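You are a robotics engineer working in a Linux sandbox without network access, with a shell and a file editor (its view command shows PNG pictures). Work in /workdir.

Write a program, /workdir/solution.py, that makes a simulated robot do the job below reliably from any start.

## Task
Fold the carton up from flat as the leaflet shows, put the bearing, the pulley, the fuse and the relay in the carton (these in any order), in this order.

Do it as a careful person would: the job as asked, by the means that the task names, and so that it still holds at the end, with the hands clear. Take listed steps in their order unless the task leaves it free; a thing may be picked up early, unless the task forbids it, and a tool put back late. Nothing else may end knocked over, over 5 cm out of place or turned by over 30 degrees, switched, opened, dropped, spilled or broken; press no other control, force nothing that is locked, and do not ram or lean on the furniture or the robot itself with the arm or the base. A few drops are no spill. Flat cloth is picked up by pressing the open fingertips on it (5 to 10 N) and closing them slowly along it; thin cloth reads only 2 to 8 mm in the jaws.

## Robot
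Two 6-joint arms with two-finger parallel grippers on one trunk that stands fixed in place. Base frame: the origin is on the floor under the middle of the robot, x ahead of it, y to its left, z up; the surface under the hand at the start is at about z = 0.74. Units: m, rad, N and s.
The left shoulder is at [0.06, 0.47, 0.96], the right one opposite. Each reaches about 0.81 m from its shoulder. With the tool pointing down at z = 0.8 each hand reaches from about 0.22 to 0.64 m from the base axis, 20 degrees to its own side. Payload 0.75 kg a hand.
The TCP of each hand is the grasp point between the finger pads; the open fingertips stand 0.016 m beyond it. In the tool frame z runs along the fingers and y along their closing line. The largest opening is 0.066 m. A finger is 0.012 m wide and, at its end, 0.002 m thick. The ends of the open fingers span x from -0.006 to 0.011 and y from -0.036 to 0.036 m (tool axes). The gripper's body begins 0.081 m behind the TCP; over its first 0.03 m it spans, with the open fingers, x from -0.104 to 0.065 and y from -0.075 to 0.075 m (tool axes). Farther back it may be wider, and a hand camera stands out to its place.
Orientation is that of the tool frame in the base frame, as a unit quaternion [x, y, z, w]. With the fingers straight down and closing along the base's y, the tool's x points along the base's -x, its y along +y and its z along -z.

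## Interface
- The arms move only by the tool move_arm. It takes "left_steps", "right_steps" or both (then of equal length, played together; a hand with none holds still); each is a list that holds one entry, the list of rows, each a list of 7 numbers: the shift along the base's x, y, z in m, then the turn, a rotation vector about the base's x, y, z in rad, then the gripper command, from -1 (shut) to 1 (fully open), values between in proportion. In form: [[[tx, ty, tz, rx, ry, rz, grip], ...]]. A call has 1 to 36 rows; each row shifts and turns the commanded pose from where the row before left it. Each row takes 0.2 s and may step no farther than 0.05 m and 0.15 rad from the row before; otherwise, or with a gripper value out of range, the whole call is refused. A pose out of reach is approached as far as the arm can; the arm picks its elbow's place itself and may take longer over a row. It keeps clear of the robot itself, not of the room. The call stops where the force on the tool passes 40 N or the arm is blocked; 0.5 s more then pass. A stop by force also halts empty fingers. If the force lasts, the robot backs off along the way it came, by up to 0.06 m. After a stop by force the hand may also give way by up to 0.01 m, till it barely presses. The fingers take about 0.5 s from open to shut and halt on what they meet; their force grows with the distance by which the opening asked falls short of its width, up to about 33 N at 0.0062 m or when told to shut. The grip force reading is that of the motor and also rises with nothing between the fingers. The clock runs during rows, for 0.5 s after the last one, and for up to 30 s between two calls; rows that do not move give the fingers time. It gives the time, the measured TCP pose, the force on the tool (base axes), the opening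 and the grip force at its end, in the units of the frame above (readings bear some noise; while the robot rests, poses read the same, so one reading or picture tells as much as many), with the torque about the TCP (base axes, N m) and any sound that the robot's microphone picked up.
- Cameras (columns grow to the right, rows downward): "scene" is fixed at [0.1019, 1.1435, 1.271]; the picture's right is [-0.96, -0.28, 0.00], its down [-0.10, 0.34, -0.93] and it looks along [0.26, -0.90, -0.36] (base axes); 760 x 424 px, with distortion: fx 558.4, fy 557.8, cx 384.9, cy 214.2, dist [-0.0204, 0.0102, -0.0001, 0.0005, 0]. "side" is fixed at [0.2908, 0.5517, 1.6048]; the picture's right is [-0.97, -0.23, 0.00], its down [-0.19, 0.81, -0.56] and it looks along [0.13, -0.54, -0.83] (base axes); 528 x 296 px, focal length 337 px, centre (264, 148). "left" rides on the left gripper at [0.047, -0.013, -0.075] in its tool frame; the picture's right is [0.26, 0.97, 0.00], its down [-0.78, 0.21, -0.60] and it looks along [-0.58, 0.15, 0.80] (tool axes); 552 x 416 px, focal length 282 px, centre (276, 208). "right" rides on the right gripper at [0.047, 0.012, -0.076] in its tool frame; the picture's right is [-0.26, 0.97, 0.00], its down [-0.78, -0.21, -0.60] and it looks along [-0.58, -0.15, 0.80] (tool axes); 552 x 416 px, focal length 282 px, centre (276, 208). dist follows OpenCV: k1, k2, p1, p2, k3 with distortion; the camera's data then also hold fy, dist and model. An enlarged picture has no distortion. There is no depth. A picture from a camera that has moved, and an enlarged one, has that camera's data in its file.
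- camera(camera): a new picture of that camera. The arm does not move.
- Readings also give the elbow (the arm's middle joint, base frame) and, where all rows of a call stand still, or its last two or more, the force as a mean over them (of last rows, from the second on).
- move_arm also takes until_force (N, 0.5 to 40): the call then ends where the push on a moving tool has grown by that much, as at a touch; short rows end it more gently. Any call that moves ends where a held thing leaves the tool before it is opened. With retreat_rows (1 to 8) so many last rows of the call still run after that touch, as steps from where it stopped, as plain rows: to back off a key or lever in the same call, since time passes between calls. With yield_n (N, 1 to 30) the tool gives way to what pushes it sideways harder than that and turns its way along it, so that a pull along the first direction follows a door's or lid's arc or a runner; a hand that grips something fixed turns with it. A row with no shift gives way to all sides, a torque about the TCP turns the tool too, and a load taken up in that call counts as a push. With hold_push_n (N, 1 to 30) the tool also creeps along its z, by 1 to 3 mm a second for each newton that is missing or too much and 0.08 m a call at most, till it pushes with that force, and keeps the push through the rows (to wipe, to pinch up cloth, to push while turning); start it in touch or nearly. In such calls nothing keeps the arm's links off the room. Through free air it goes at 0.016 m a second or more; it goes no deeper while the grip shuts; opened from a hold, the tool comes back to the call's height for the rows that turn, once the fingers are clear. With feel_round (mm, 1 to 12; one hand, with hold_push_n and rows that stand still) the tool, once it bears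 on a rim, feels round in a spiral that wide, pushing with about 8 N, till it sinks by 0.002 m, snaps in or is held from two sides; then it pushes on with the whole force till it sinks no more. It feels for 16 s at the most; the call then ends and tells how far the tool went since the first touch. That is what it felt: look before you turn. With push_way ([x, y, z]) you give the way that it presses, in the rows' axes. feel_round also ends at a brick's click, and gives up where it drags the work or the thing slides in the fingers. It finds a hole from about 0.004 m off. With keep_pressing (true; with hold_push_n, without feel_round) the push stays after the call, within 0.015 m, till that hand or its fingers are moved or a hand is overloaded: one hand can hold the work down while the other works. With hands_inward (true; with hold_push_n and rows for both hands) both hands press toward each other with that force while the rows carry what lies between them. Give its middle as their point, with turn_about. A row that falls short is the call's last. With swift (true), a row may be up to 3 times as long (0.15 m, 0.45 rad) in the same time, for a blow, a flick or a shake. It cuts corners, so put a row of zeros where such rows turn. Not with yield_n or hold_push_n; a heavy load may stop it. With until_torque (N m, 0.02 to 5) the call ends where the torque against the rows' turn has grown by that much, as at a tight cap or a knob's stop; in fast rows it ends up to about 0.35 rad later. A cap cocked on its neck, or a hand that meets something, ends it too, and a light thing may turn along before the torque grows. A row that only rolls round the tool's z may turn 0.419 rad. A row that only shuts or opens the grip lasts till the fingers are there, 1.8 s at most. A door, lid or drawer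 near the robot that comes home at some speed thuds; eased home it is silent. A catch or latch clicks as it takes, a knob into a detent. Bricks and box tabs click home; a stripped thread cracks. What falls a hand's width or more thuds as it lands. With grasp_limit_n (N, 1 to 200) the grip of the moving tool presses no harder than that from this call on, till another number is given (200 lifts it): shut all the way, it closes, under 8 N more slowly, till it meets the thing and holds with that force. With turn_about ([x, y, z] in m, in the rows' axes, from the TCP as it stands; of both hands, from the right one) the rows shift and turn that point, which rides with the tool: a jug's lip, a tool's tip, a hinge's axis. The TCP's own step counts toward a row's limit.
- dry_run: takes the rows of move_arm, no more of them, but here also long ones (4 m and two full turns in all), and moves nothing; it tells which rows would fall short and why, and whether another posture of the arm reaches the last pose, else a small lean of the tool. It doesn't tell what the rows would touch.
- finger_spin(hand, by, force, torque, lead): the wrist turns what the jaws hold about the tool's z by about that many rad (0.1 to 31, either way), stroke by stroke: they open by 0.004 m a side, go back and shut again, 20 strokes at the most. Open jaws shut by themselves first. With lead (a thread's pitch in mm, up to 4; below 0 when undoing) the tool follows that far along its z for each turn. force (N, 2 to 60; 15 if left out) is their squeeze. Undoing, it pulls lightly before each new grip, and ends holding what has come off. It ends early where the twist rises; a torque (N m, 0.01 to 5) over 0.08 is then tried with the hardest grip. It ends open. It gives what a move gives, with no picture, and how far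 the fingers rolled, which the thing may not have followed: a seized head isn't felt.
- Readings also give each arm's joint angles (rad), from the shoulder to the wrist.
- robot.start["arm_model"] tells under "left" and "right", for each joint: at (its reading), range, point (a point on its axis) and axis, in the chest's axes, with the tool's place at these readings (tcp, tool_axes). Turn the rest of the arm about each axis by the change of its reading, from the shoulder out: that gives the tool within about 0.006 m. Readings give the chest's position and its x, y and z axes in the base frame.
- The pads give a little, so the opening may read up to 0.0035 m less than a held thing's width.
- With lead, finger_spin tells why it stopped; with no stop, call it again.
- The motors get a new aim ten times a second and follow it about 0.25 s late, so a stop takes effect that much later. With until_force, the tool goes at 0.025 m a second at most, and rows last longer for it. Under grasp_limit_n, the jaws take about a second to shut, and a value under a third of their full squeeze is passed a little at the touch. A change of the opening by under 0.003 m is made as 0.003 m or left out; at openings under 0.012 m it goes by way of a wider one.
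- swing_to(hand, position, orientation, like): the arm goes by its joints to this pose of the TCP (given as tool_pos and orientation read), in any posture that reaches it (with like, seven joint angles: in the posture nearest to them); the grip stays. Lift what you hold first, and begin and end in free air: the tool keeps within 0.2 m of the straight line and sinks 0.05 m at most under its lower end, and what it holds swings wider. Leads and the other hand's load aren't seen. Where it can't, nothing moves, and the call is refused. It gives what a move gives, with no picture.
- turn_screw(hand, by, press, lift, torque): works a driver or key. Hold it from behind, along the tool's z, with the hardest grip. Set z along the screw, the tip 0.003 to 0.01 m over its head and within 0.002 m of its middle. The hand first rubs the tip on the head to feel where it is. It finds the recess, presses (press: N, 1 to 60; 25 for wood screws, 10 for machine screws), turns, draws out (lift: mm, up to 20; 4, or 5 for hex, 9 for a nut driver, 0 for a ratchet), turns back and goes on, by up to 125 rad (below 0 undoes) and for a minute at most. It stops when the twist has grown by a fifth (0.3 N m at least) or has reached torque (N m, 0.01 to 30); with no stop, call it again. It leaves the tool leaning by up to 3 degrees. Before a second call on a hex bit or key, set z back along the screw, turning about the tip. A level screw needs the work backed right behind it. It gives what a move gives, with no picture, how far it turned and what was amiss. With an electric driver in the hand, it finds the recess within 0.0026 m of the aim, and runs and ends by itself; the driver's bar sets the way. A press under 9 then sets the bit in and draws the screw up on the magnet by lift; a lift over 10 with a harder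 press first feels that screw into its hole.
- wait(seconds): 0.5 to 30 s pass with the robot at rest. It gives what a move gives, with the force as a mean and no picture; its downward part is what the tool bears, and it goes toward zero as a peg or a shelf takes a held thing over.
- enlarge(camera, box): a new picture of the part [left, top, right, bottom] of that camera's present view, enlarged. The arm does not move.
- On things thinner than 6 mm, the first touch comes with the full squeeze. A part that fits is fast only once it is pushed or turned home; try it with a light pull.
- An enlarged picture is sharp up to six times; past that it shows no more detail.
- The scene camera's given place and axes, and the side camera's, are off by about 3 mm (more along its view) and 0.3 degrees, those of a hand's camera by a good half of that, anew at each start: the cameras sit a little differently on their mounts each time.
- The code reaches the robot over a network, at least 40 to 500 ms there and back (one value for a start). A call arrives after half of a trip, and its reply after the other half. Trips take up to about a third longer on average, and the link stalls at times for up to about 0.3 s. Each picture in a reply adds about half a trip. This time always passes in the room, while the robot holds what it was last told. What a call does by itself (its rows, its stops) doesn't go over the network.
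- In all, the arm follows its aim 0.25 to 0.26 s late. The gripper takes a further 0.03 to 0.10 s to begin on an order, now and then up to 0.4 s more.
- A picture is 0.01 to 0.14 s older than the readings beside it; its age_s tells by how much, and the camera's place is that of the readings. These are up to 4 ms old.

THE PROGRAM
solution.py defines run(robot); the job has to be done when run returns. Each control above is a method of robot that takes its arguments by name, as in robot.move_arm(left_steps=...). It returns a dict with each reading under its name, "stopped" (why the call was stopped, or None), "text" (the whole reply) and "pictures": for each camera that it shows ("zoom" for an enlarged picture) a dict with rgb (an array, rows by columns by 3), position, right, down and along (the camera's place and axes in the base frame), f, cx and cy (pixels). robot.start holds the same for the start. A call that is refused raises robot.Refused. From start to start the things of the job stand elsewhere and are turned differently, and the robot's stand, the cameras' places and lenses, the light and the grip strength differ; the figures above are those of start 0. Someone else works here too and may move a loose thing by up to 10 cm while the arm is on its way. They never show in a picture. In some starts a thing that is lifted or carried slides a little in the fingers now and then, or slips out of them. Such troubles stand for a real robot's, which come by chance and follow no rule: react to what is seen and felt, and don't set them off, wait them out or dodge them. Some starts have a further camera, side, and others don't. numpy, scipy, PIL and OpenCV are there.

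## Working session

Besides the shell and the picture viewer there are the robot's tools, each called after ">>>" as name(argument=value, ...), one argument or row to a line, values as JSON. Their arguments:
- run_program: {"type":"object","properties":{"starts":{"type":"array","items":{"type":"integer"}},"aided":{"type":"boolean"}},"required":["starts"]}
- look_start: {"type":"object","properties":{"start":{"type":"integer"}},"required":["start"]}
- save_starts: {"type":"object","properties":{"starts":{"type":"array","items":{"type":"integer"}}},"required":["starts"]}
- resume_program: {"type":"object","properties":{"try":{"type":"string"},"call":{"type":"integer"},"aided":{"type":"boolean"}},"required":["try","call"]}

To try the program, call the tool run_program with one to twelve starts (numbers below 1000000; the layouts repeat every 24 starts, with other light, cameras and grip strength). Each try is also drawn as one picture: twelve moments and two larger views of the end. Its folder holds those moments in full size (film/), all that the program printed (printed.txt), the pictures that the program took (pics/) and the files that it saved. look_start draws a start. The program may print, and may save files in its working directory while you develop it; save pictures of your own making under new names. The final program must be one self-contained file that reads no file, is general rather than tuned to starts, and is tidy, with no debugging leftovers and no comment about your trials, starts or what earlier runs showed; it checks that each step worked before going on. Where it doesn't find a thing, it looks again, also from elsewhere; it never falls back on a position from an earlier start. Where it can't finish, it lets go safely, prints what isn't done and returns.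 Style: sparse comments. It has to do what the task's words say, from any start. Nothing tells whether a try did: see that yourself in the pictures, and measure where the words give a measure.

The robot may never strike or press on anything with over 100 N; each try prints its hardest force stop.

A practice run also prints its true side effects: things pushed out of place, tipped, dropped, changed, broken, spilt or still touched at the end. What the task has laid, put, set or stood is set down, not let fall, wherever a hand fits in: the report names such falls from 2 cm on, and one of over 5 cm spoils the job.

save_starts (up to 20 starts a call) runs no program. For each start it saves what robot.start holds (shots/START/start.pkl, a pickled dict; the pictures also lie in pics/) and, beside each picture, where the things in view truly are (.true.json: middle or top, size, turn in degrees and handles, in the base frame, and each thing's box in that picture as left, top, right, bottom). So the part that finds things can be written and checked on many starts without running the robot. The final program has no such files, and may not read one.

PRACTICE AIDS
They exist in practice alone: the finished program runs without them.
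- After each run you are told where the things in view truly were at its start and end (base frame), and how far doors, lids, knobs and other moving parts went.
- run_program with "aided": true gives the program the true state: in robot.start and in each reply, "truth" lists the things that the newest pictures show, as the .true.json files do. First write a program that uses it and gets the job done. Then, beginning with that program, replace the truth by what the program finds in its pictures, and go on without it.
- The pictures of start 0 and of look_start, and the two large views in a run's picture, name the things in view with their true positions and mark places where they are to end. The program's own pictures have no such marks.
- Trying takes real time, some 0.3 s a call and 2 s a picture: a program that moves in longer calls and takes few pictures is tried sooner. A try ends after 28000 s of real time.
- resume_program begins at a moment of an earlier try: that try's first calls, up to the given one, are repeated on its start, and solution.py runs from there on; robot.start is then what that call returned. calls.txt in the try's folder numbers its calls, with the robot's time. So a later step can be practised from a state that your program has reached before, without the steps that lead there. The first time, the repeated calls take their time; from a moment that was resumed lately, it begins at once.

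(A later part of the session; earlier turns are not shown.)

View /workdir/v/scenes0.png

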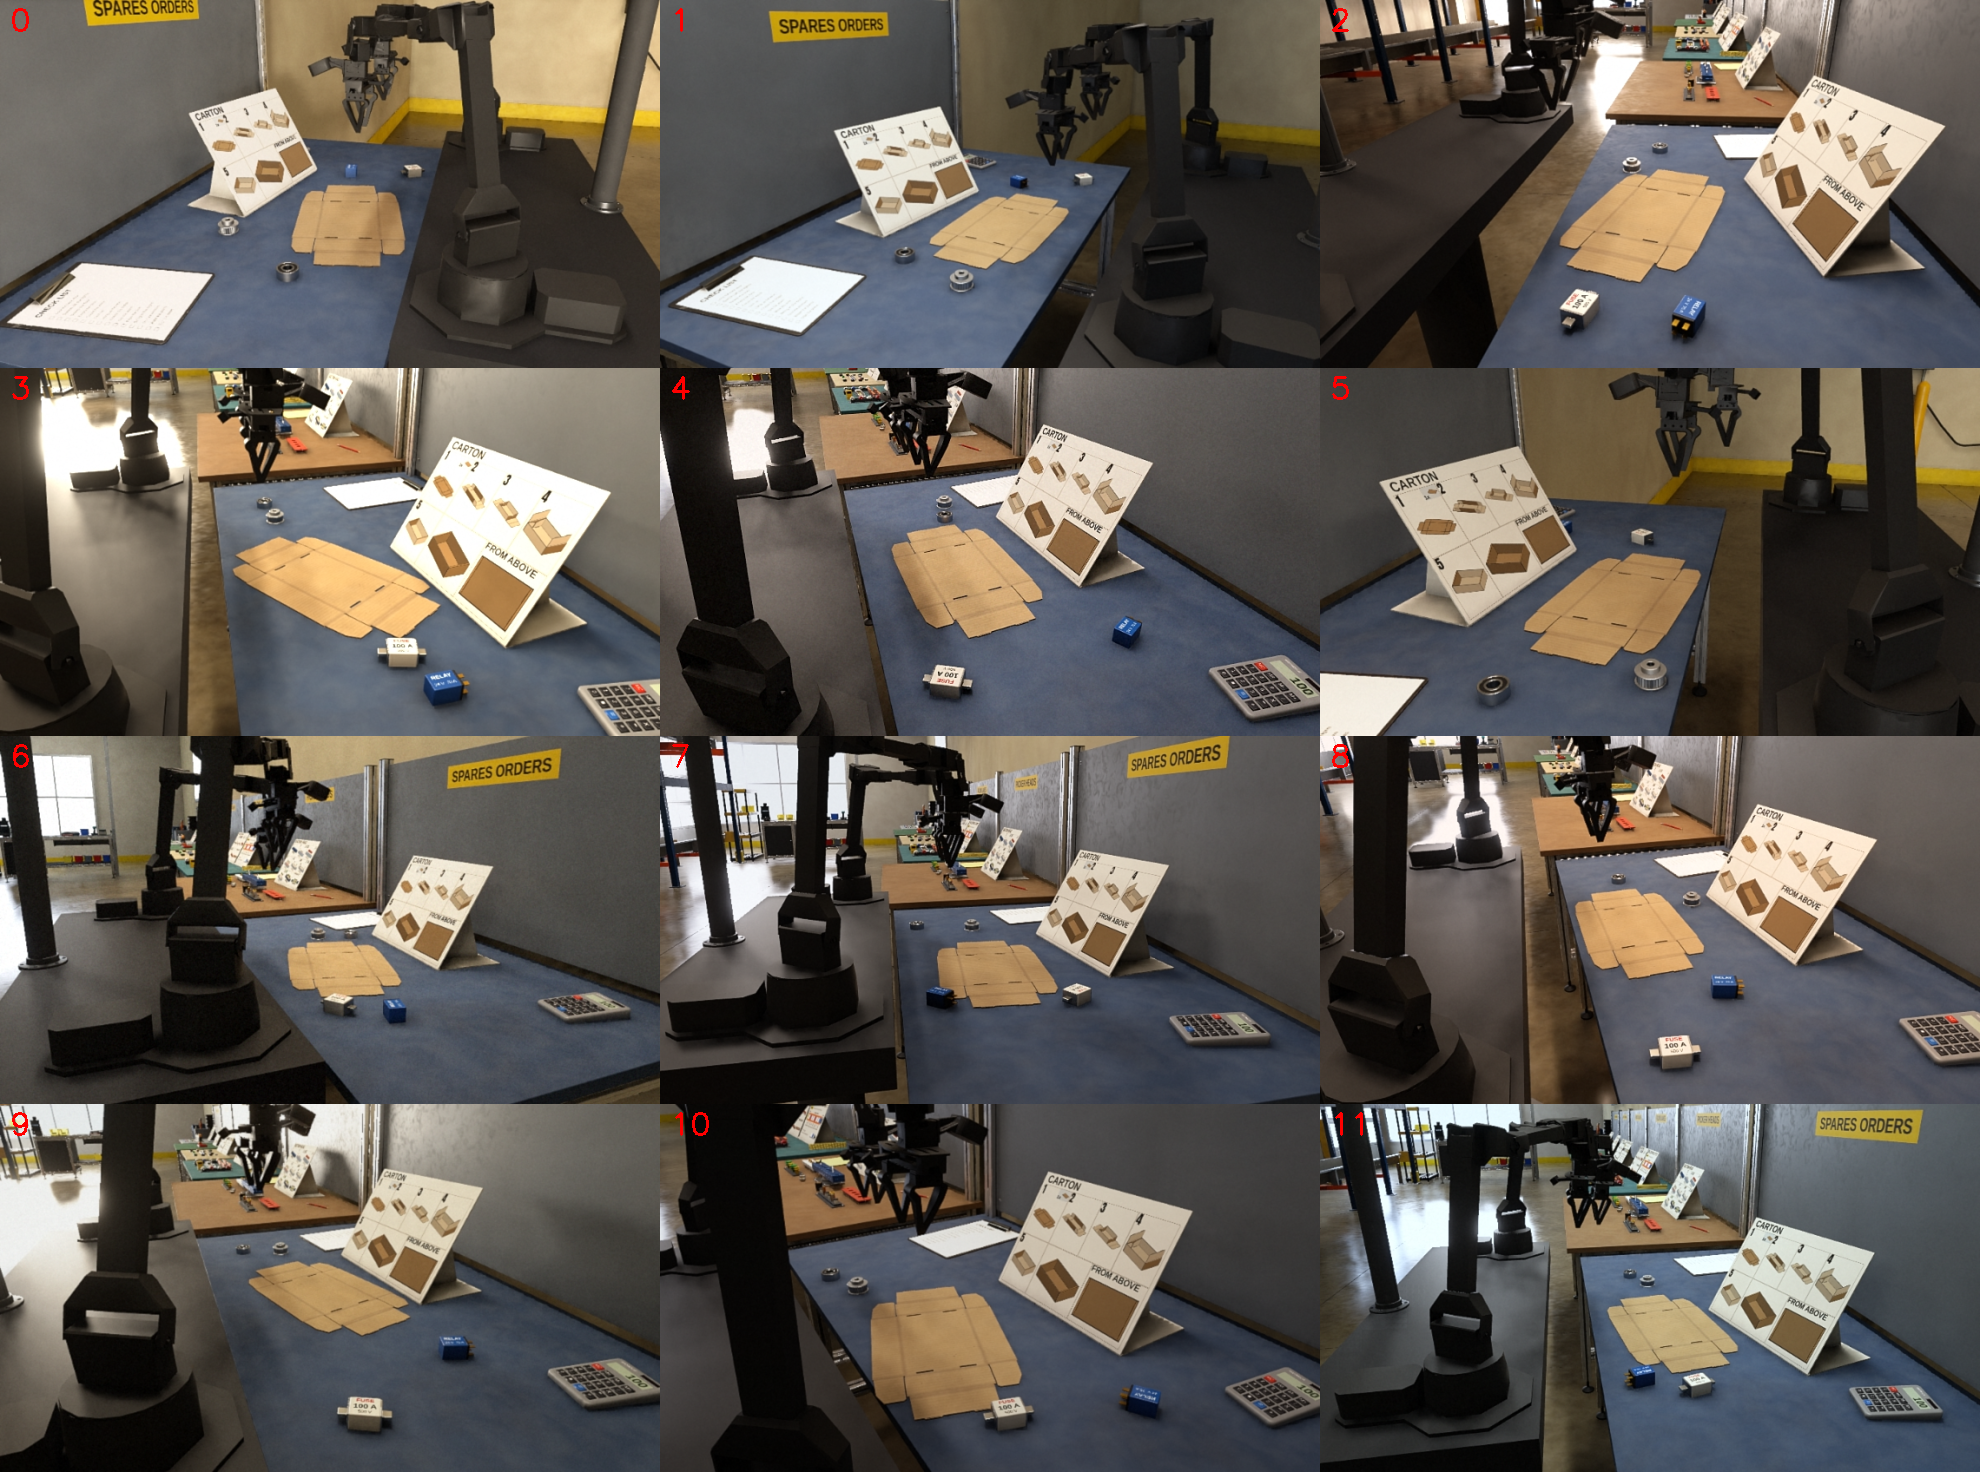

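View /workdir/v/scenes1.png

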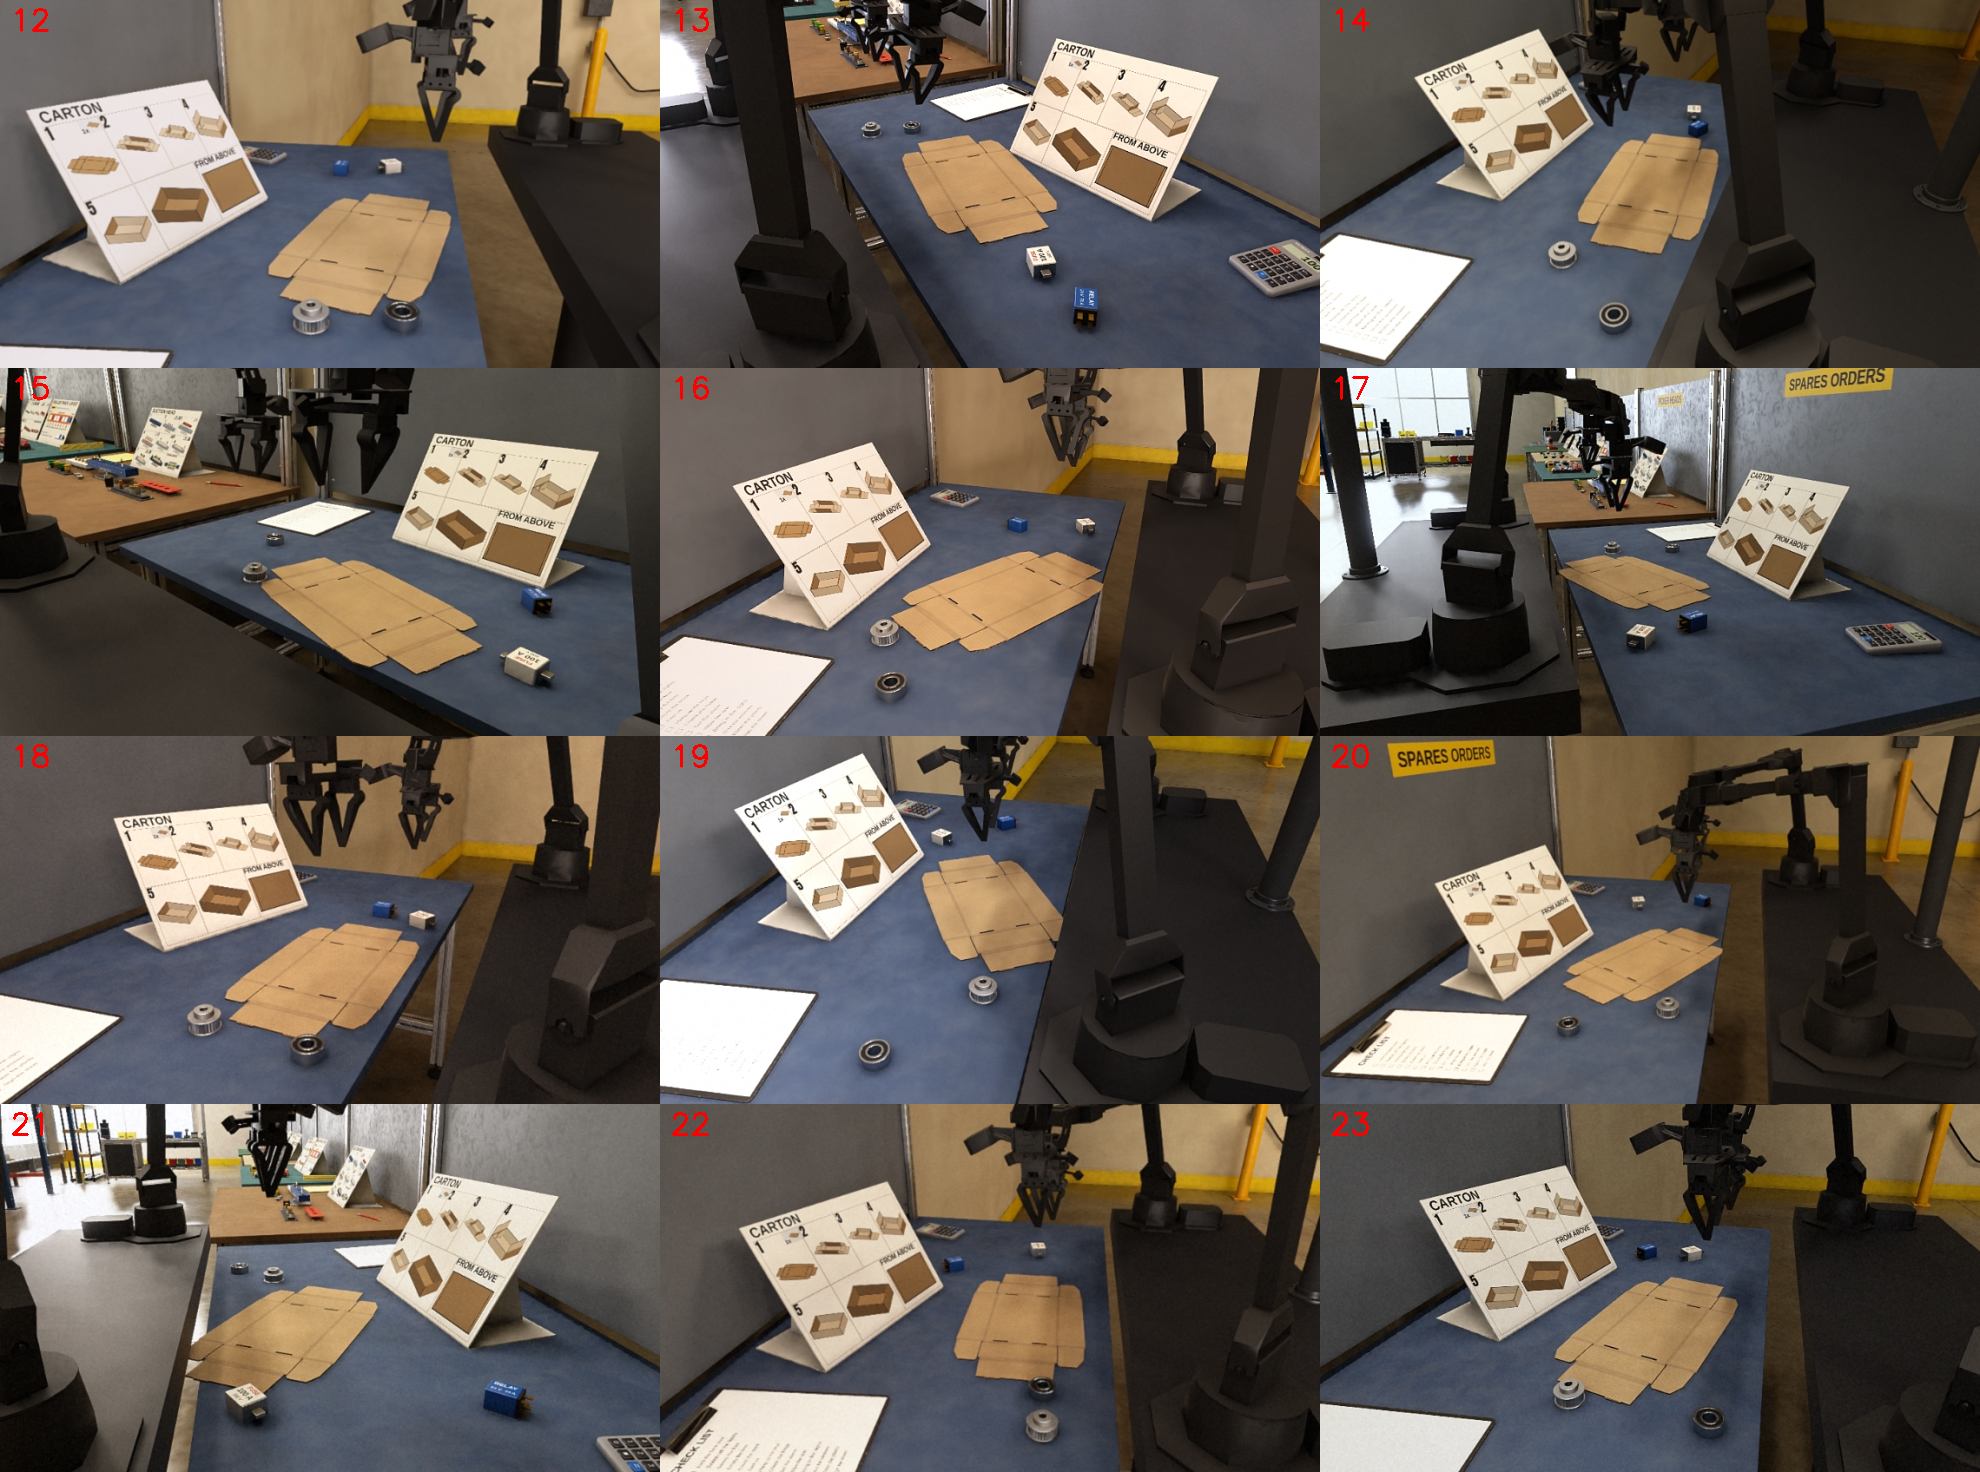

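```bash
cd /workdir; python3 -c "
import json,glob,numpy as np
for s in range(24):
  T={}
  for f in glob.glob(f'shots/{s}/pics/*.true.json'):
    for t in json.load(open(f))['things']: T[t['name']]=t
  c=T['carton']
  print(s,c['centre'],c['size'],c['yaw'],T.get('carton inside',{}).get('size'), len(T))
  print('     ',' | '.join(f\"{n} {T[n]['centre']} {T[n]['size']} {T[n]['yaw']} {T[n]['tilt']}\" for n in T if not n.startswith('carton')))
"
```

```text
0 [0.379, 0.028, 0.741] [0.236, 0.153, 0.003] -77.0 [0.192, 0.126] 16
      bearing [0.432, 0.333, 0.75] [0.047, 0.047, 0.021] 131.0 0 | pulley [0.65, 0.175, 0.755] [0.05, 0.05, 0.031] 73.0 0 | fuse [0.265, -0.358, 0.754] [0.079, 0.04, 0.029] 30.0 0 | relay [0.457, -0.311, 0.756] [0.06, 0.034, 0.032] -82.0 0
1 [0.515, -0.008, 0.741] [0.236, 0.153, 0.003] -92.0 [0.192, 0.126] 16
      bearing [0.648, 0.268, 0.75] [0.047, 0.047, 0.021] 8.0 0 | pulley [0.471, 0.318, 0.755] [0.05, 0.05, 0.031] 171.0 0 | fuse [0.408, -0.442, 0.754] [0.079, 0.04, 0.029] -135.0 0 | relay [0.593, -0.323, 0.756] [0.06, 0.034, 0.032] 159.0 0
2 [0.488, 0.025, 0.741] [0.236, 0.153, 0.003] -107.0 [0.192, 0.126] 16
      bearing [0.484, 0.424, 0.75] [0.047, 0.047, 0.021] -37.0 0 | pulley [0.416, 0.273, 0.755] [0.05, 0.05, 0.031] 101.0 0 | fuse [0.407, -0.311, 0.754] [0.079, 0.04, 0.029] 73.0 0 | relay [0.567, -0.322, 0.756] [0.06, 0.034, 0.032] -113.0 0
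3 [0.465, -0.056, 0.741] [0.236, 0.153, 0.003] -57.0 [0.192, 0.126] 16
      bearing [0.389, 0.422, 0.75] [0.047, 0.047, 0.021] -73.0 0 | pulley [0.404, 0.302, 0.755] [0.05, 0.05, 0.031] 175.0 0 | fuse [0.515, -0.346, 0.754] [0.079, 0.04, 0.029] -17.0 0 | relay [0.548, -0.439, 0.756] [0.06, 0.034, 0.032] -1.0 0
4 [0.412, -0.015, 0.741] [0.236, 0.153, 0.003] -88.0 [0.192, 0.126] 16
      bearing [0.458, 0.274, 0.75] [0.047, 0.047, 0.021] 107.0 0 | pulley [0.488, 0.381, 0.755] [0.05, 0.05, 0.031] 166.0 0 | fuse [0.283, -0.354, 0.754] [0.079, 0.04, 0.029] 149.0 0 | relay [0.627, -0.362, 0.756] [0.06, 0.034, 0.032] 27.0 0
5 [0.46, 0.031, 0.741] [0.236, 0.153, 0.003] -97.0 [0.192, 0.126] 16
      bearing [0.559, 0.384, 0.75] [0.047, 0.047, 0.021] 68.0 0 | pulley [0.34, 0.299, 0.755] [0.05, 0.05, 0.031] -3.0 0 | fuse [0.496, -0.313, 0.754] [0.079, 0.04, 0.029] -29.0 0 | relay [0.734, -0.326, 0.756] [0.06, 0.034, 0.032] 86.0 0
6 [0.473, 0.042, 0.741] [0.236, 0.153, 0.003] -106.0 [0.192, 0.126] 16
      bearing [0.63, 0.31, 0.75] [0.047, 0.047, 0.021] 70.0 0 | pulley [0.53, 0.348, 0.755] [0.05, 0.05, 0.031] -167.0 0 | fuse [0.344, -0.254, 0.754] [0.079, 0.04, 0.029] -55.0 0 | relay [0.433, -0.323, 0.756] [0.06, 0.034, 0.032] 77.0 0
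7 [0.424, -0.059, 0.741] [0.236, 0.153, 0.003] 86.0 [0.192, 0.126] 16
      bearing [0.265, 0.394, 0.75] [0.047, 0.047, 0.021] -20.0 0 | pulley [0.443, 0.343, 0.755] [0.05, 0.05, 0.031] -75.0 0 | fuse [0.557, -0.304, 0.754] [0.079, 0.04, 0.029] -150.0 0 | relay [0.277, -0.263, 0.756] [0.06, 0.034, 0.032] -42.0 0
8 [0.444, 0.073, 0.741] [0.236, 0.153, 0.003] 90.0 [0.192, 0.126] 16
      bearing [0.476, 0.395, 0.75] [0.047, 0.047, 0.021] 97.0 0 | pulley [0.643, 0.161, 0.755] [0.05, 0.05, 0.031] -118.0 0 | fuse [0.393, -0.399, 0.754] [0.079, 0.04, 0.029] -10.0 0 | relay [0.546, -0.268, 0.756] [0.06, 0.034, 0.032] -18.0 0
9 [0.457, 0.055, 0.741] [0.236, 0.153, 0.003] 105.0 [0.192, 0.126] 16
      bearing [0.325, 0.465, 0.75] [0.047, 0.047, 0.021] 128.0 0 | pulley [0.439, 0.418, 0.755] [0.05, 0.05, 0.031] 60.0 0 | fuse [0.346, -0.43, 0.754] [0.079, 0.04, 0.029] -28.0 0 | relay [0.585, -0.326, 0.756] [0.06, 0.034, 0.032] -21.0 0
10 [0.411, -0.012, 0.741] [0.236, 0.153, 0.003] -109.0 [0.192, 0.126] 16
      bearing [0.311, 0.418, 0.75] [0.047, 0.047, 0.021] -43.0 0 | pulley [0.347, 0.306, 0.755] [0.05, 0.05, 0.031] -117.0 0 | fuse [0.392, -0.296, 0.754] [0.079, 0.04, 0.029] -19.0 0 | relay [0.589, -0.386, 0.756] [0.06, 0.034, 0.032] 122.0 0
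11 [0.491, -0.047, 0.741] [0.236, 0.153, 0.003] 97.0 [0.192, 0.126] 16
      bearing [0.455, 0.407, 0.75] [0.047, 0.047, 0.021] 85.0 0 | pulley [0.501, 0.31, 0.755] [0.05, 0.05, 0.031] 110.0 0 | fuse [0.485, -0.372, 0.754] [0.079, 0.04, 0.029] 13.0 0 | relay [0.371, -0.32, 0.756] [0.06, 0.034, 0.032] -169.0 0
12 [0.468, 0.051, 0.741] [0.236, 0.153, 0.003] 79.0 [0.192, 0.126] 16
      bearing [0.398, 0.307, 0.75] [0.047, 0.047, 0.021] 19.0 0 | pulley [0.521, 0.33, 0.755] [0.05, 0.05, 0.031] 36.0 0 | fuse [0.457, -0.393, 0.754] [0.079, 0.04, 0.029] 30.0 0 | relay [0.584, -0.355, 0.756] [0.06, 0.034, 0.032] -92.0 0
13 [0.489, 0.0, 0.741] [0.236, 0.153, 0.003] -98.0 [0.192, 0.126] 16
      bearing [0.47, 0.335, 0.75] [0.047, 0.047, 0.021] -13.0 0 | pulley [0.365, 0.371, 0.755] [0.05, 0.05, 0.031] -135.0 0 | fuse [0.446, -0.34, 0.754] [0.079, 0.04, 0.029] 72.0 0 | relay [0.439, -0.469, 0.756] [0.06, 0.034, 0.032] -129.0 0
14 [0.358, 0.002, 0.741] [0.236, 0.153, 0.003] -83.0 [0.192, 0.126] 16
      bearing [0.275, 0.403, 0.75] [0.047, 0.047, 0.021] -161.0 0 | pulley [0.426, 0.307, 0.755] [0.05, 0.05, 0.031] 19.0 0 | fuse [0.378, -0.387, 0.754] [0.079, 0.04, 0.029] 106.0 0 | relay [0.332, -0.285, 0.756] [0.06, 0.034, 0.032] -116.0 0
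15 [0.499, 0.077, 0.741] [0.236, 0.153, 0.003] 75.0 [0.192, 0.126] 16
      bearing [0.62, 0.459, 0.75] [0.047, 0.047, 0.021] -21.0 0 | pulley [0.442, 0.319, 0.755] [0.05, 0.05, 0.031] -48.0 0 | fuse [0.479, -0.253, 0.754] [0.079, 0.04, 0.029] 83.0 0 | relay [0.698, -0.187, 0.756] [0.06, 0.034, 0.032] -131.0 0
16 [0.431, 0.1, 0.741] [0.236, 0.153, 0.003] -120.0 [0.192, 0.126] 16
      bearing [0.498, 0.453, 0.75] [0.047, 0.047, 0.021] -119.0 0 | pulley [0.584, 0.335, 0.755] [0.05, 0.05, 0.031] -167.0 0 | fuse [0.329, -0.322, 0.754] [0.079, 0.04, 0.029] 123.0 0 | relay [0.521, -0.263, 0.756] [0.06, 0.034, 0.032] -21.0 0
17 [0.406, 0.07, 0.741] [0.236, 0.153, 0.003] 112.0 [0.192, 0.126] 16
      bearing [0.605, 0.306, 0.75] [0.047, 0.047, 0.021] 21.0 0 | pulley [0.417, 0.356, 0.755] [0.05, 0.05, 0.031] -20.0 0 | fuse [0.333, -0.316, 0.754] [0.079, 0.04, 0.029] -131.0 0 | relay [0.449, -0.28, 0.756] [0.06, 0.034, 0.032] -161.0 0
18 [0.452, 0.069, 0.741] [0.236, 0.153, 0.003] -90.0 [0.192, 0.126] 16
      bearing [0.371, 0.34, 0.75] [0.047, 0.047, 0.021] -65.0 0 | pulley [0.547, 0.337, 0.755] [0.05, 0.05, 0.031] 0.0 0 | fuse [0.352, -0.235, 0.754] [0.079, 0.04, 0.029] -25.0 0 | relay [0.453, -0.266, 0.756] [0.06, 0.034, 0.032] 180.0 0
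19 [0.363, -0.002, 0.741] [0.236, 0.153, 0.003] -58.0 [0.192, 0.126] 16
      bearing [0.414, 0.478, 0.75] [0.047, 0.047, 0.021] -147.0 0 | pulley [0.295, 0.298, 0.755] [0.05, 0.05, 0.031] -58.0 0 | fuse [0.586, -0.299, 0.754] [0.079, 0.04, 0.029] -26.0 0 | relay [0.422, -0.449, 0.756] [0.06, 0.034, 0.032] -137.0 0
20 [0.48, 0.051, 0.741] [0.236, 0.153, 0.003] -119.0 [0.192, 0.126] 16
      bearing [0.575, 0.407, 0.75] [0.047, 0.047, 0.021] -175.0 0 | pulley [0.386, 0.297, 0.755] [0.05, 0.05, 0.031] 13.0 0 | fuse [0.602, -0.366, 0.754] [0.079, 0.04, 0.029] -69.0 0 | relay [0.377, -0.419, 0.756] [0.06, 0.034, 0.032] 149.0 0
21 [0.356, 0.002, 0.741] [0.236, 0.153, 0.003] 58.0 [0.192, 0.126] 16
      bearing [0.26, 0.397, 0.75] [0.047, 0.047, 0.021] 109.0 0 | pulley [0.345, 0.313, 0.755] [0.05, 0.05, 0.031] -39.0 0 | fuse [0.264, -0.28, 0.754] [0.079, 0.04, 0.029] -62.0 0 | relay [0.624, -0.345, 0.756] [0.06, 0.034, 0.032] -46.0 0
22 [0.387, 0.041, 0.741] [0.236, 0.153, 0.003] -87.0 [0.192, 0.126] 16
      bearing [0.319, 0.31, 0.75] [0.047, 0.047, 0.021] -17.0 0 | pulley [0.31, 0.403, 0.755] [0.05, 0.05, 0.031] -13.0 0 | fuse [0.399, -0.374, 0.754] [0.079, 0.04, 0.029] 105.0 0 | relay [0.625, -0.201, 0.756] [0.06, 0.034, 0.032] 36.0 0
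23 [0.465, 0.088, 0.741] [0.236, 0.153, 0.003] -101.0 [0.192, 0.126] 16
      bearing [0.316, 0.353, 0.75] [0.047, 0.047, 0.021] 84.0 0 | pulley [0.542, 0.345, 0.755] [0.05, 0.05, 0.031] -56.0 0 | fuse [0.462, -0.309, 0.754] [0.079, 0.04, 0.029] 44.0 0 | relay [0.592, -0.282, 0.756] [0.06, 0.034, 0.032] 54.0 0
```

```bash
cd /workdir; cat > solution.py <<'E'
import numpy as np, json
def run(robot):
    print(dir(robot))
    print(json.dumps(robot.start.get('truth'))[:200])
    r=robot.enlarge(camera='scene',box=[480,70,720,320])
    print(r['text'], {k:(v.shape if k=='rgb' else v) for k,v in r['pictures']['zoom'].items()})
    robot.enlarge(camera='scene',box=[520,100,620,190])
    robot.enlarge(camera='scene',box=[590,120,700,220])
    robot.enlarge(camera='scene',box=[480,160,640,290])
    robot.enlarge(camera='scene',box=[260,180,520,320])
    robot.enlarge(camera='scene',box=[220,0,380,140])
    r=robot.move_arm(left_steps=[[[0,0,0,0,0,0,1]]])
    print(r['text'], list(r['pictures']), list(r))
E
```

```text
(no output)
```

>>> run_program(
  starts=[3],
  aided=true,
)

```text
start 3: the program ran to its end; ended at 4 s after 7 calls; force stops 0; side effects: none; picture: runs/003_start3/film.png
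truly, at the start (base frame, m): carton middle [0.465, -0.056, 0.741], turned -57.0 degrees; bearing middle [0.389, 0.422, 0.75], turned -73.0 degrees; carton inside top [0.468, -0.054, 0.743], turned -57.0 degrees; pulley middle [0.404, 0.302, 0.755], turned 175.0 degrees; fuse middle [0.515, -0.346, 0.754], turned -17.0 degrees; relay middle [0.548, -0.439, 0.756], turned -1.0 degrees; carton left wall top middle [0.368, 0.096, 0.741], turned to 0.0 degrees (shut 90.0, open 0.0); carton left inner wall middle [0.351, 0.122, 0.741], turned to 0.0 degrees (shut 90.0, open 0.0); carton left outer wall middle [0.385, 0.068, 0.741], turned to 0.0 degrees (shut 90.0, open 0.0); carton front wall middle [0.376, -0.113, 0.741], turned to 0.0 degrees (shut 90.0, open 0.0); carton left front ear middle [0.296, 0.014, 0.741], turned to 0.0 degrees (shut 90.0, open 0.0); carton left back ear middle [0.472, 0.126, 0.741], turned to 0.0 degrees (shut 90.0, open 0.0); carton right front ear middle [0.457, -0.238, 0.741], turned to 0.0 degrees (shut 90.0, open 0.0); carton right outer wall middle [0.544, -0.18, 0.741], turned to 0.0 degrees (shut 90.0, open 0.0); carton back wall middle [0.554, 0.001, 0.741], turned to 0.0 degrees (shut 90.0, open 0.0); carton right wall top middle [0.561, -0.208, 0.741], turned to 0.0 degrees (shut 90.0, open 0.0)
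truly, at the end (base frame, m): carton middle [0.465, -0.056, 0.741], turned -57.0 degrees; bearing middle [0.389, 0.422, 0.75], turned -73.0 degrees; carton inside top [0.468, -0.054, 0.743], turned -57.0 degrees; pulley middle [0.404, 0.302, 0.755], turned 175.0 degrees; fuse middle [0.515, -0.346, 0.754], turned -17.0 degrees; relay middle [0.548, -0.439, 0.756], turned -1.0 degrees; carton left wall top middle [0.368, 0.096, 0.741], turned to 0.0 degrees (shut 90.0, open 0.0); carton left inner wall middle [0.351, 0.122, 0.741], turned to 0.0 degrees (shut 90.0, open 0.0); carton left outer wall middle [0.385, 0.068, 0.741], turned to 0.0 degrees (shut 90.0, open 0.0); carton front wall middle [0.376, -0.113, 0.741], turned to 0.0 degrees (shut 90.0, open 0.0); carton left front ear middle [0.296, 0.014, 0.741], turned to 0.0 degrees (shut 90.0, open 0.0); carton left back ear middle [0.472, 0.126, 0.741], turned to 0.0 degrees (shut 90.0, open 0.0); carton right front ear middle [0.457, -0.238, 0.741], turned to 0.0 degrees (shut 90.0, open 0.0); carton right outer wall middle [0.544, -0.18, 0.741], turned to 0.0 degrees (shut 90.0, open 0.0); carton back wall middle [0.554, 0.001, 0.741], turned to 0.0 degrees (shut 90.0, open 0.0); carton right wall top middle [0.561, -0.208, 0.741], turned to 0.0 degrees (shut 90.0, open 0.0)
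truly, parts that move: carton left wall top turns from 90 (shut) to 0 (open) degrees: 0 at the start, 0 to 0 on the way, 0 at the end; carton left inner wall turns from 90 (shut) to 0 (open) degrees: 0 at the start, 0 to 0 on the way, 0 at the end; carton left outer wall turns from 90 (shut) to 0 (open) degrees: 0 at the start, 0 to 0 on the way, 0 at the end; carton front wall turns from 90 (shut) to 0 (open) degrees: 0 at the start, 0 to 0 on the way, 0 at the end; carton left front ear turns from 90 (shut) to 0 (open) degrees: 0 at the start, 0 to 0 on the way, 0 at the end; carton left back ear turns from 90 (shut) to 0 (open) degrees: 0 at the start, 0 to 0 on the way, 0 at the end; carton right front ear turns from 90 (shut) to 0 (open) degrees: 0 at the start, 0 to 0 on the way, 0 at the end; carton right outer wall turns from 90 (shut) to 0 (open) degrees: 0 at the start, 0 to 0 on the way, 0 at the end
['Refused', '__class__', '__delattr__', '__dict__', '__dir__', '__doc__', '__eq__', '__firstlineno__', '__format__', '__ge__', '__getattr__', '__getattribute__', '__getstate__', '__gt__', '__hash__', '__init__', '__init_subclass__', '__le__', '__lt__', '__module__', '__ne__', '__new__', '__reduce__', '__reduce_ex__', '__repr__', '__setattr__', '__sizeof__', '__static_attributes__', '__str__', '__subclasshook__', '__weakref__', '_answer', '_n', 'start']
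[{"name": "carton", "centre": [0.465, -0.056, 0.741], "size": [0.236, 0.153, 0.003], "yaw": -57.0, "tilt": 0, "foot_top_z": [0.74, 0.743]}, {"name": "bearing", "centre": [0.389, 0.422, 0.75], "size": 
1.67 times; it has an f, cx and cy of its own {'position': array([ 0.2536, -0.8715,  1.2344]), 'right': array([ 0.9636, -0.2675,  0.    ]), 'down': array([-0.1225, -0.4412, -0.889 ]), 'along': array([ 0.2378,  0.8566, -0.4579]), 'f': 855.7, 'cx': 104.2, 'cy': 243.0, 'age_s': 0.045, 'rgb': (422, 760, 3)}
t: 3.9
left_tool_pos: [0.3401, 0.0944, 1.0235]
left_orientation: [0.002, 1.0, 0.006, -0.005]
left_ft_force: [1.5, -3.5, 2.8]
left_mean force: [1.84, -3.11, 1.62]
left_wrist_torque: [0.23, 0.05, 0.02]
left_opening: 0.066
left_gripper_force: 0.1
left_joint angles: [0.93, 0.401, 0.0, 1.134, 0.002, 1.621, 0.925]
left_elbow: [0.1629, 0.332, 1.2129]
right_tool_pos: [0.3247, -0.1381, 1.024]
right_orientation: [-0.002, 1.0, -0.006, -0.004]
right_ft_force: [0.1, -1.1, -1.6]
right_mean force: [-0.55, -0.37, -0.87]
right_wrist_torque: [0.15, -0.02, -0.04]
right_opening: 0.066
right_gripper_force: 0.1
right_joint angles: [0.897, 0.236, 0.0, 1.381, 0.0, 1.539, 0.894]
right_elbow: [0.1399, -0.3699, 1.2378]
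left joints allow a turn about the tool's z of: [3.84, -2.094]
chest position: [-0.0001, 0.0001, 0.9599]
chest axes: [[1.0, 0.0, 0.0], [0.0, 1.0, 0.0], [0.0, 0.0, 1.0]] [] ['stopped', 'text', 't', 'left_tool_pos', 'left_orientation', 'left_ft_force', 'left_mean force', 'left_wrist_torque', 'left_opening', 'left_gripper_force', 'left_joint angles', 'left_elbow', 'right_tool_pos', 'right_orientation', 'right_ft_force', 'right_mean force', 'right_wrist_torque', 'right_opening', 'right_gripper_force', 'right_joint angles', 'right_elbow', "left joints allow a turn about the tool's z of", 'chest position', 'chest axes', 'truth', 'pictures']
```

```bash
cd /workdir; ls -R runs/003_start3 | head -50; cat runs/003_start3/calls.txt; python3 -c "
import cv2,glob,numpy as np
fs=sorted(glob.glob('runs/003_start3/pics/*zoom*.png'))
ims=[cv2.imread(f) for f in fs]
cv2.imwrite('v/a.png',np.vstack([np.hstack(ims[i*2:i*2+2]) for i in range(3)]))
"
```

```text
runs/003_start3:
calls.txt
film
film.png
pics
printed.txt
solution.py

runs/003_start3/film:
00_0s.png
01_0s.png
02_0s.png
03_0s.png
04_0s.png
05_0s.png
06_4s.png
07_4s.png
08_4s.png
09_4s.png
10_4s.png
11_4s.png

runs/003_start3/pics:
000_left.json
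000_left.png
000_right.json
000_right.png
000_scene.json
000_scene.png
000_side.json
000_side.png
001_zoom.json
001_zoom.png
002_zoom.json
002_zoom.png
003_zoom.json
003_zoom.png
004_zoom.json
004_zoom.png
005_zoom.json
005_zoom.png
006_zoom.json
006_zoom.png
1 0.2 s enlarge
2 0.7 s enlarge
3 1.2 s enlarge
4 1.6 s enlarge
5 2.2 s enlarge
6 2.7 s enlarge
7 3.9 s move_arm
```

View /workdir/v/a.png

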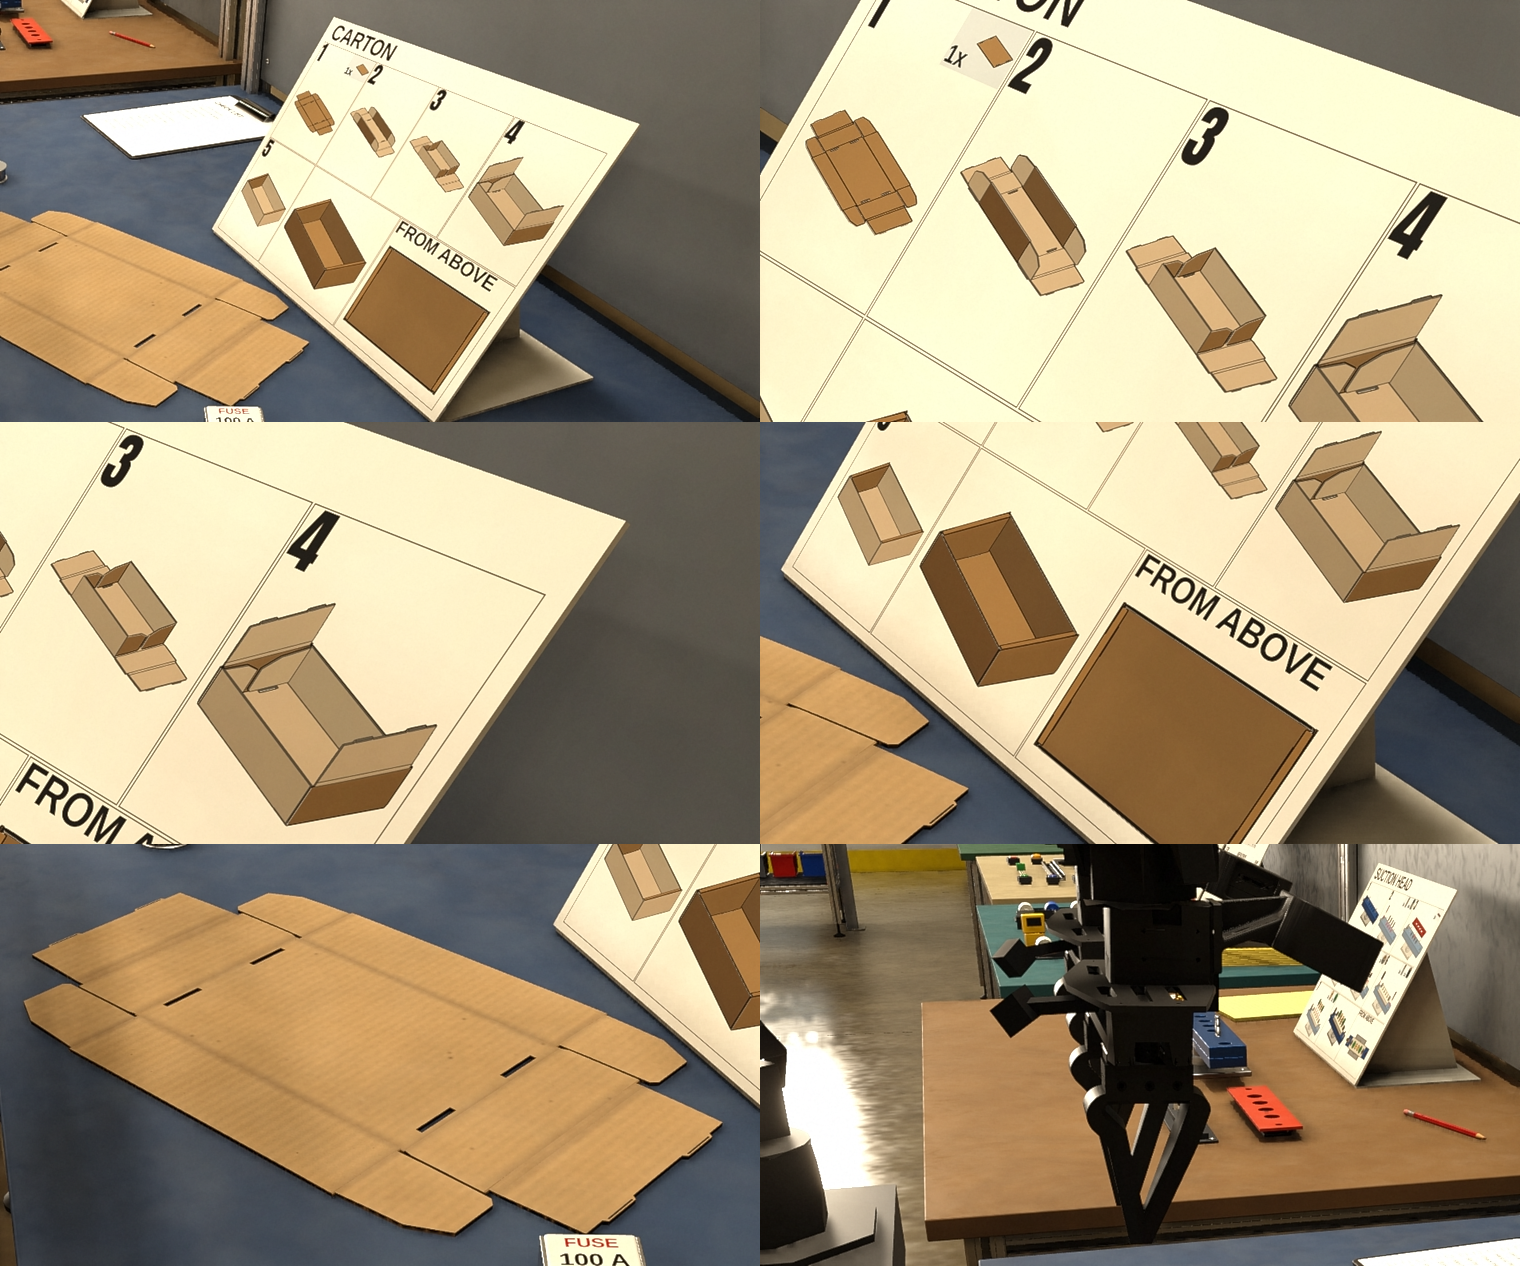

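```bash
cd /workdir
cat > lib0.py <<'E'
import numpy as np, json, pickle, time
from scipy.spatial.transform import Rotation as Rot
LOG=open('log.txt','w')
def log(*a):
    print(*[np.round(x,4).tolist() if isinstance(x,(np.ndarray,list,tuple,float,np.floating)) else x for x in a],file=LOG,flush=True)
def unit(v):
    v=np.asarray(v,float); return v/np.linalg.norm(v)
def frame(z,y):
    z=unit(z); y=unit(np.asarray(y,float)-np.dot(y,z)*z); return np.column_stack([np.cross(y,z),y,z])
class Bot:
    def __init__(s,robot):
        s.r=robot; s.last=robot.start; s.recs=[]
        s.cmd={h:s.pose(h) for h in('left','right')}
        s.grip={h:float(np.clip(s.last[h+'_opening']/0.033-1,-1,1)) for h in s.cmd}
    def pose(s,h):
        return np.array(s.last[h+'_tool_pos']),Rot.from_quat(s.last[h+'_orientation']).as_matrix()
    def rows(s,h,way,step,turn):
        p,R=s.cmd[h]; out=[]
        for q,S,g in way:
            q=p if q is None else np.asarray(q,float); S=R if S is None else S
            g=s.grip[h] if g is None else g
            w=Rot.from_matrix(S@R.T).as_rotvec()
            n=max(1,int(np.ceil(max(np.linalg.norm(q-p)/step,np.linalg.norm(w)/turn)-1e-9)))
            out+=[[*((q-p)/n),*(w/n),g]]*n
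            p,R=q,S; s.grip[h]=g
        s.cmd[h]=(p,R)
        return [[float(x) for x in r] for r in out]
    def go(s,step=0.04,turn=0.14,kw={},**ways):
        rows={h:s.rows(h,w,step,turn) for h,w in ways.items()}
        n=max(map(len,rows.values()))
        for h in rows: rows[h]+=[[0.]*6+[s.grip[h]]]*(n-len(rows[h]))
        for i in range(0,n,36):
            s.last=s.r.move_arm(**{h+'_steps':[rows[h][i:i+36]] for h in rows},**kw)
            if s.last['stopped']:
                log('STOP',s.last['stopped']); break
        for h in rows:
            p,R=s.pose(h)
            log(h,'cmd',s.cmd[h][0],'d',p-s.cmd[h][0],'rot',np.degrees(Rot.from_matrix(R@s.cmd[h][1].T).as_rotvec()).round(1),'F',s.last[h+'_ft_force'],'op',s.last[h+'_opening'])
        extra=[l for l in s.last['text'].split('\n') if not l.startswith(('t:','left','right','chest'))]
        if extra: log('  TXT',' | '.join(extra))
        return s.last
    def cam(s,c):
        r=s.r.camera(camera=c); s.rec(c,r); return r
    def zoom(s,c,box):
        r=s.r.enlarge(camera=c,box=[int(b) for b in box]); s.rec(c,r); return r
    def rec(s,c,r):
        s.recs.append((c,{k:v for k,v in r.items()},{k:v for k,v in s.last.items() if k!='pictures'}))
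        pickle.dump(s.recs,open('recs.pkl','wb'))
def truth(r): return {t['name']:t for t in r.get('truth',[])}
def angles(r):
    T=truth(r)
    return ' '.join(f"{''.join(w[0] for w in n.split()[1:])}={t['now']:.0f}" for n,t in sorted(T.items()) if 'now' in t)+(f" c={T['carton']['centre']} {T['carton']['yaw']} tilt {T['carton']['tilt']}" if 'carton' in T else '')
E
cat > e1.py <<'E'
def run(robot):
    b=Bot(robot); T=truth(robot.start)
    c=np.array(T['carton']['centre']); a=np.radians(T['carton']['yaw'])
    u=np.array([np.cos(a),np.sin(a),0]); u*=-np.sign(u[1]); Z=np.array([0,0,1.]); v=np.cross(Z,u)
    P=lambda U,V,H: np.array([c[0],c[1],0.74])+U*u+V*v+H*Z
    D=frame(-Z,-u)
    b.go(right=[(P(0.25,0,0.25),D,1)],left=[(P(-0.1,0,0.25),D,1)])
    log(b.cam('left')['text'])
    for U,V,H,z,y in [(-0.1,0.05,0.15,-Z,-u),(-0.1,0.05,0.08,-Z,-u),(-0.1,0,0.1,-Z+0.5*u,v),(-0.1,0,0.05,-Z+0.5*u,v),(-0.05,0,0.1,-Z+0.5*u,-u),(-0.12,-0.1,0.1,-Z+0.5*v,v)]:
        b.go(left=[(P(U,V,H),frame(z,y),1)])
        b.cam('left')
    b.go(left=[(None,None,-1)]*3); b.cam('left')
    b.go(left=[(P(-0.25,0,0.25),D,1)],right=[(P(0.1,0,0.25),D,1)])
    b.cam('right')
    for U,V,H,z,y in [(0.1,0.05,0.15,-Z,-u),(0.1,0.05,0.08,-Z,-u),(0.1,0,0.1,-Z-0.5*u,-v),(0.1,0,0.05,-Z-0.5*u,-v),(0.05,0,0.1,-Z-0.5*u,-u),(0.12,-0.1,0.1,-Z+0.5*v,-v)]:
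        b.go(right=[(P(U,V,H),frame(z,y),1)])
        b.cam('right')
    b.go(right=[(None,None,-1)]*3); b.cam('right')
E
cat lib0.py e1.py > solution.py
```

```text
(no output)
```

>>> run_program(
  starts=[4],
  aided=true,
)

```text
start 4: the program ran to its end; ended at 39 s after 32 calls; force stops 0; side effects: none; picture: runs/004_start4/film.png
truly, at the start (base frame, m): carton middle [0.412, -0.015, 0.741], turned -88.0 degrees; bearing middle [0.458, 0.274, 0.75], turned 107.0 degrees; carton inside top [0.416, -0.014, 0.743], turned -88.0 degrees; pulley middle [0.488, 0.381, 0.755], turned 166.0 degrees; fuse middle [0.283, -0.354, 0.754], turned 149.0 degrees; relay middle [0.627, -0.362, 0.756], turned 27.0 degrees; carton left front ear middle [0.302, 0.131, 0.741], turned to 0.0 degrees (shut 90.0, open 0.0); carton left outer wall middle [0.407, 0.133, 0.741], turned to 0.0 degrees (shut 90.0, open 0.0); carton left wall top middle [0.405, 0.165, 0.741], turned to 0.0 degrees (shut 90.0, open 0.0); carton left inner wall middle [0.404, 0.197, 0.741], turned to 0.0 degrees (shut 90.0, open 0.0); carton right front ear middle [0.314, -0.168, 0.741], turned to 0.0 degrees (shut 90.0, open 0.0); carton front wall middle [0.307, -0.019, 0.741], turned to 0.0 degrees (shut 90.0, open 0.0); carton right outer wall middle [0.418, -0.162, 0.741], turned to 0.0 degrees (shut 90.0, open 0.0); carton right wall top middle [0.42, -0.194, 0.741], turned to 0.0 degrees (shut 90.0, open 0.0); carton right inner wall middle [0.421, -0.226, 0.741], turned to 0.0 degrees (shut 90.0, open 0.0); carton left back ear middle [0.511, 0.139, 0.741], turned to 0.0 degrees (shut 90.0, open 0.0)
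truly, at the end (base frame, m): carton middle [0.412, -0.015, 0.741], turned -88.0 degrees; bearing middle [0.458, 0.274, 0.75], turned 107.0 degrees; carton inside top [0.416, -0.014, 0.743], turned -88.0 degrees; pulley middle [0.488, 0.381, 0.755], turned 166.0 degrees; fuse middle [0.283, -0.354, 0.754], turned 149.0 degrees; relay middle [0.627, -0.362, 0.756], turned 27.0 degrees; carton right front ear middle [0.314, -0.168, 0.741], turned to 0.0 degrees (shut 90.0, open 0.0); carton right outer wall middle [0.418, -0.162, 0.741], turned to 0.0 degrees (shut 90.0, open 0.0); carton front wall middle [0.307, -0.019, 0.741], turned to 0.0 degrees (shut 90.0, open 0.0); carton right wall top middle [0.42, -0.194, 0.741], turned to 0.0 degrees (shut 90.0, open 0.0); carton right inner wall middle [0.421, -0.226, 0.741], turned to 0.0 degrees (shut 90.0, open 0.0); carton right back ear middle [0.523, -0.16, 0.741], turned to 0.0 degrees (shut 90.0, open 0.0); carton left inner wall middle [0.404, 0.197, 0.741], turned to 0.0 degrees (shut 90.0, open 0.0); carton left wall top middle [0.405, 0.165, 0.741], turned to 0.0 degrees (shut 90.0, open 0.0); carton back wall middle [0.518, -0.01, 0.741], turned to 0.0 degrees (shut 90.0, open 0.0); carton left outer wall middle [0.407, 0.133, 0.741], turned to 0.0 degrees (shut 90.0, open 0.0)
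truly, parts that move: carton left front ear turns from 90 (shut) to 0 (open) degrees: 0 at the start, 0 to 0 on the way, 0 at the end; carton left outer wall turns from 90 (shut) to 0 (open) degrees: 0 at the start, 0 to 0 on the way, 0 at the end; carton left wall top turns from 90 (shut) to 0 (open) degrees: 0 at the start, 0 to 0 on the way, 0 at the end; carton left inner wall turns from 90 (shut) to 0 (open) degrees: 0 at the start, 0 to 0 on the way, 0 at the end; carton right front ear turns from 90 (shut) to 0 (open) degrees: 0 at the start, 0 to 0 on the way, 0 at the end; carton front wall turns from 90 (shut) to 0 (open) degrees: 0 at the start, 0 to 0 on the way, 0 at the end; carton right outer wall turns from 90 (shut) to 0 (open) degrees: 0 at the start, 0 to 0 on the way, 0 at the end; carton right wall top turns from 90 (shut) to 0 (open) degrees: 0 at the start, 0 to 0 on the way, 0 at the end
```

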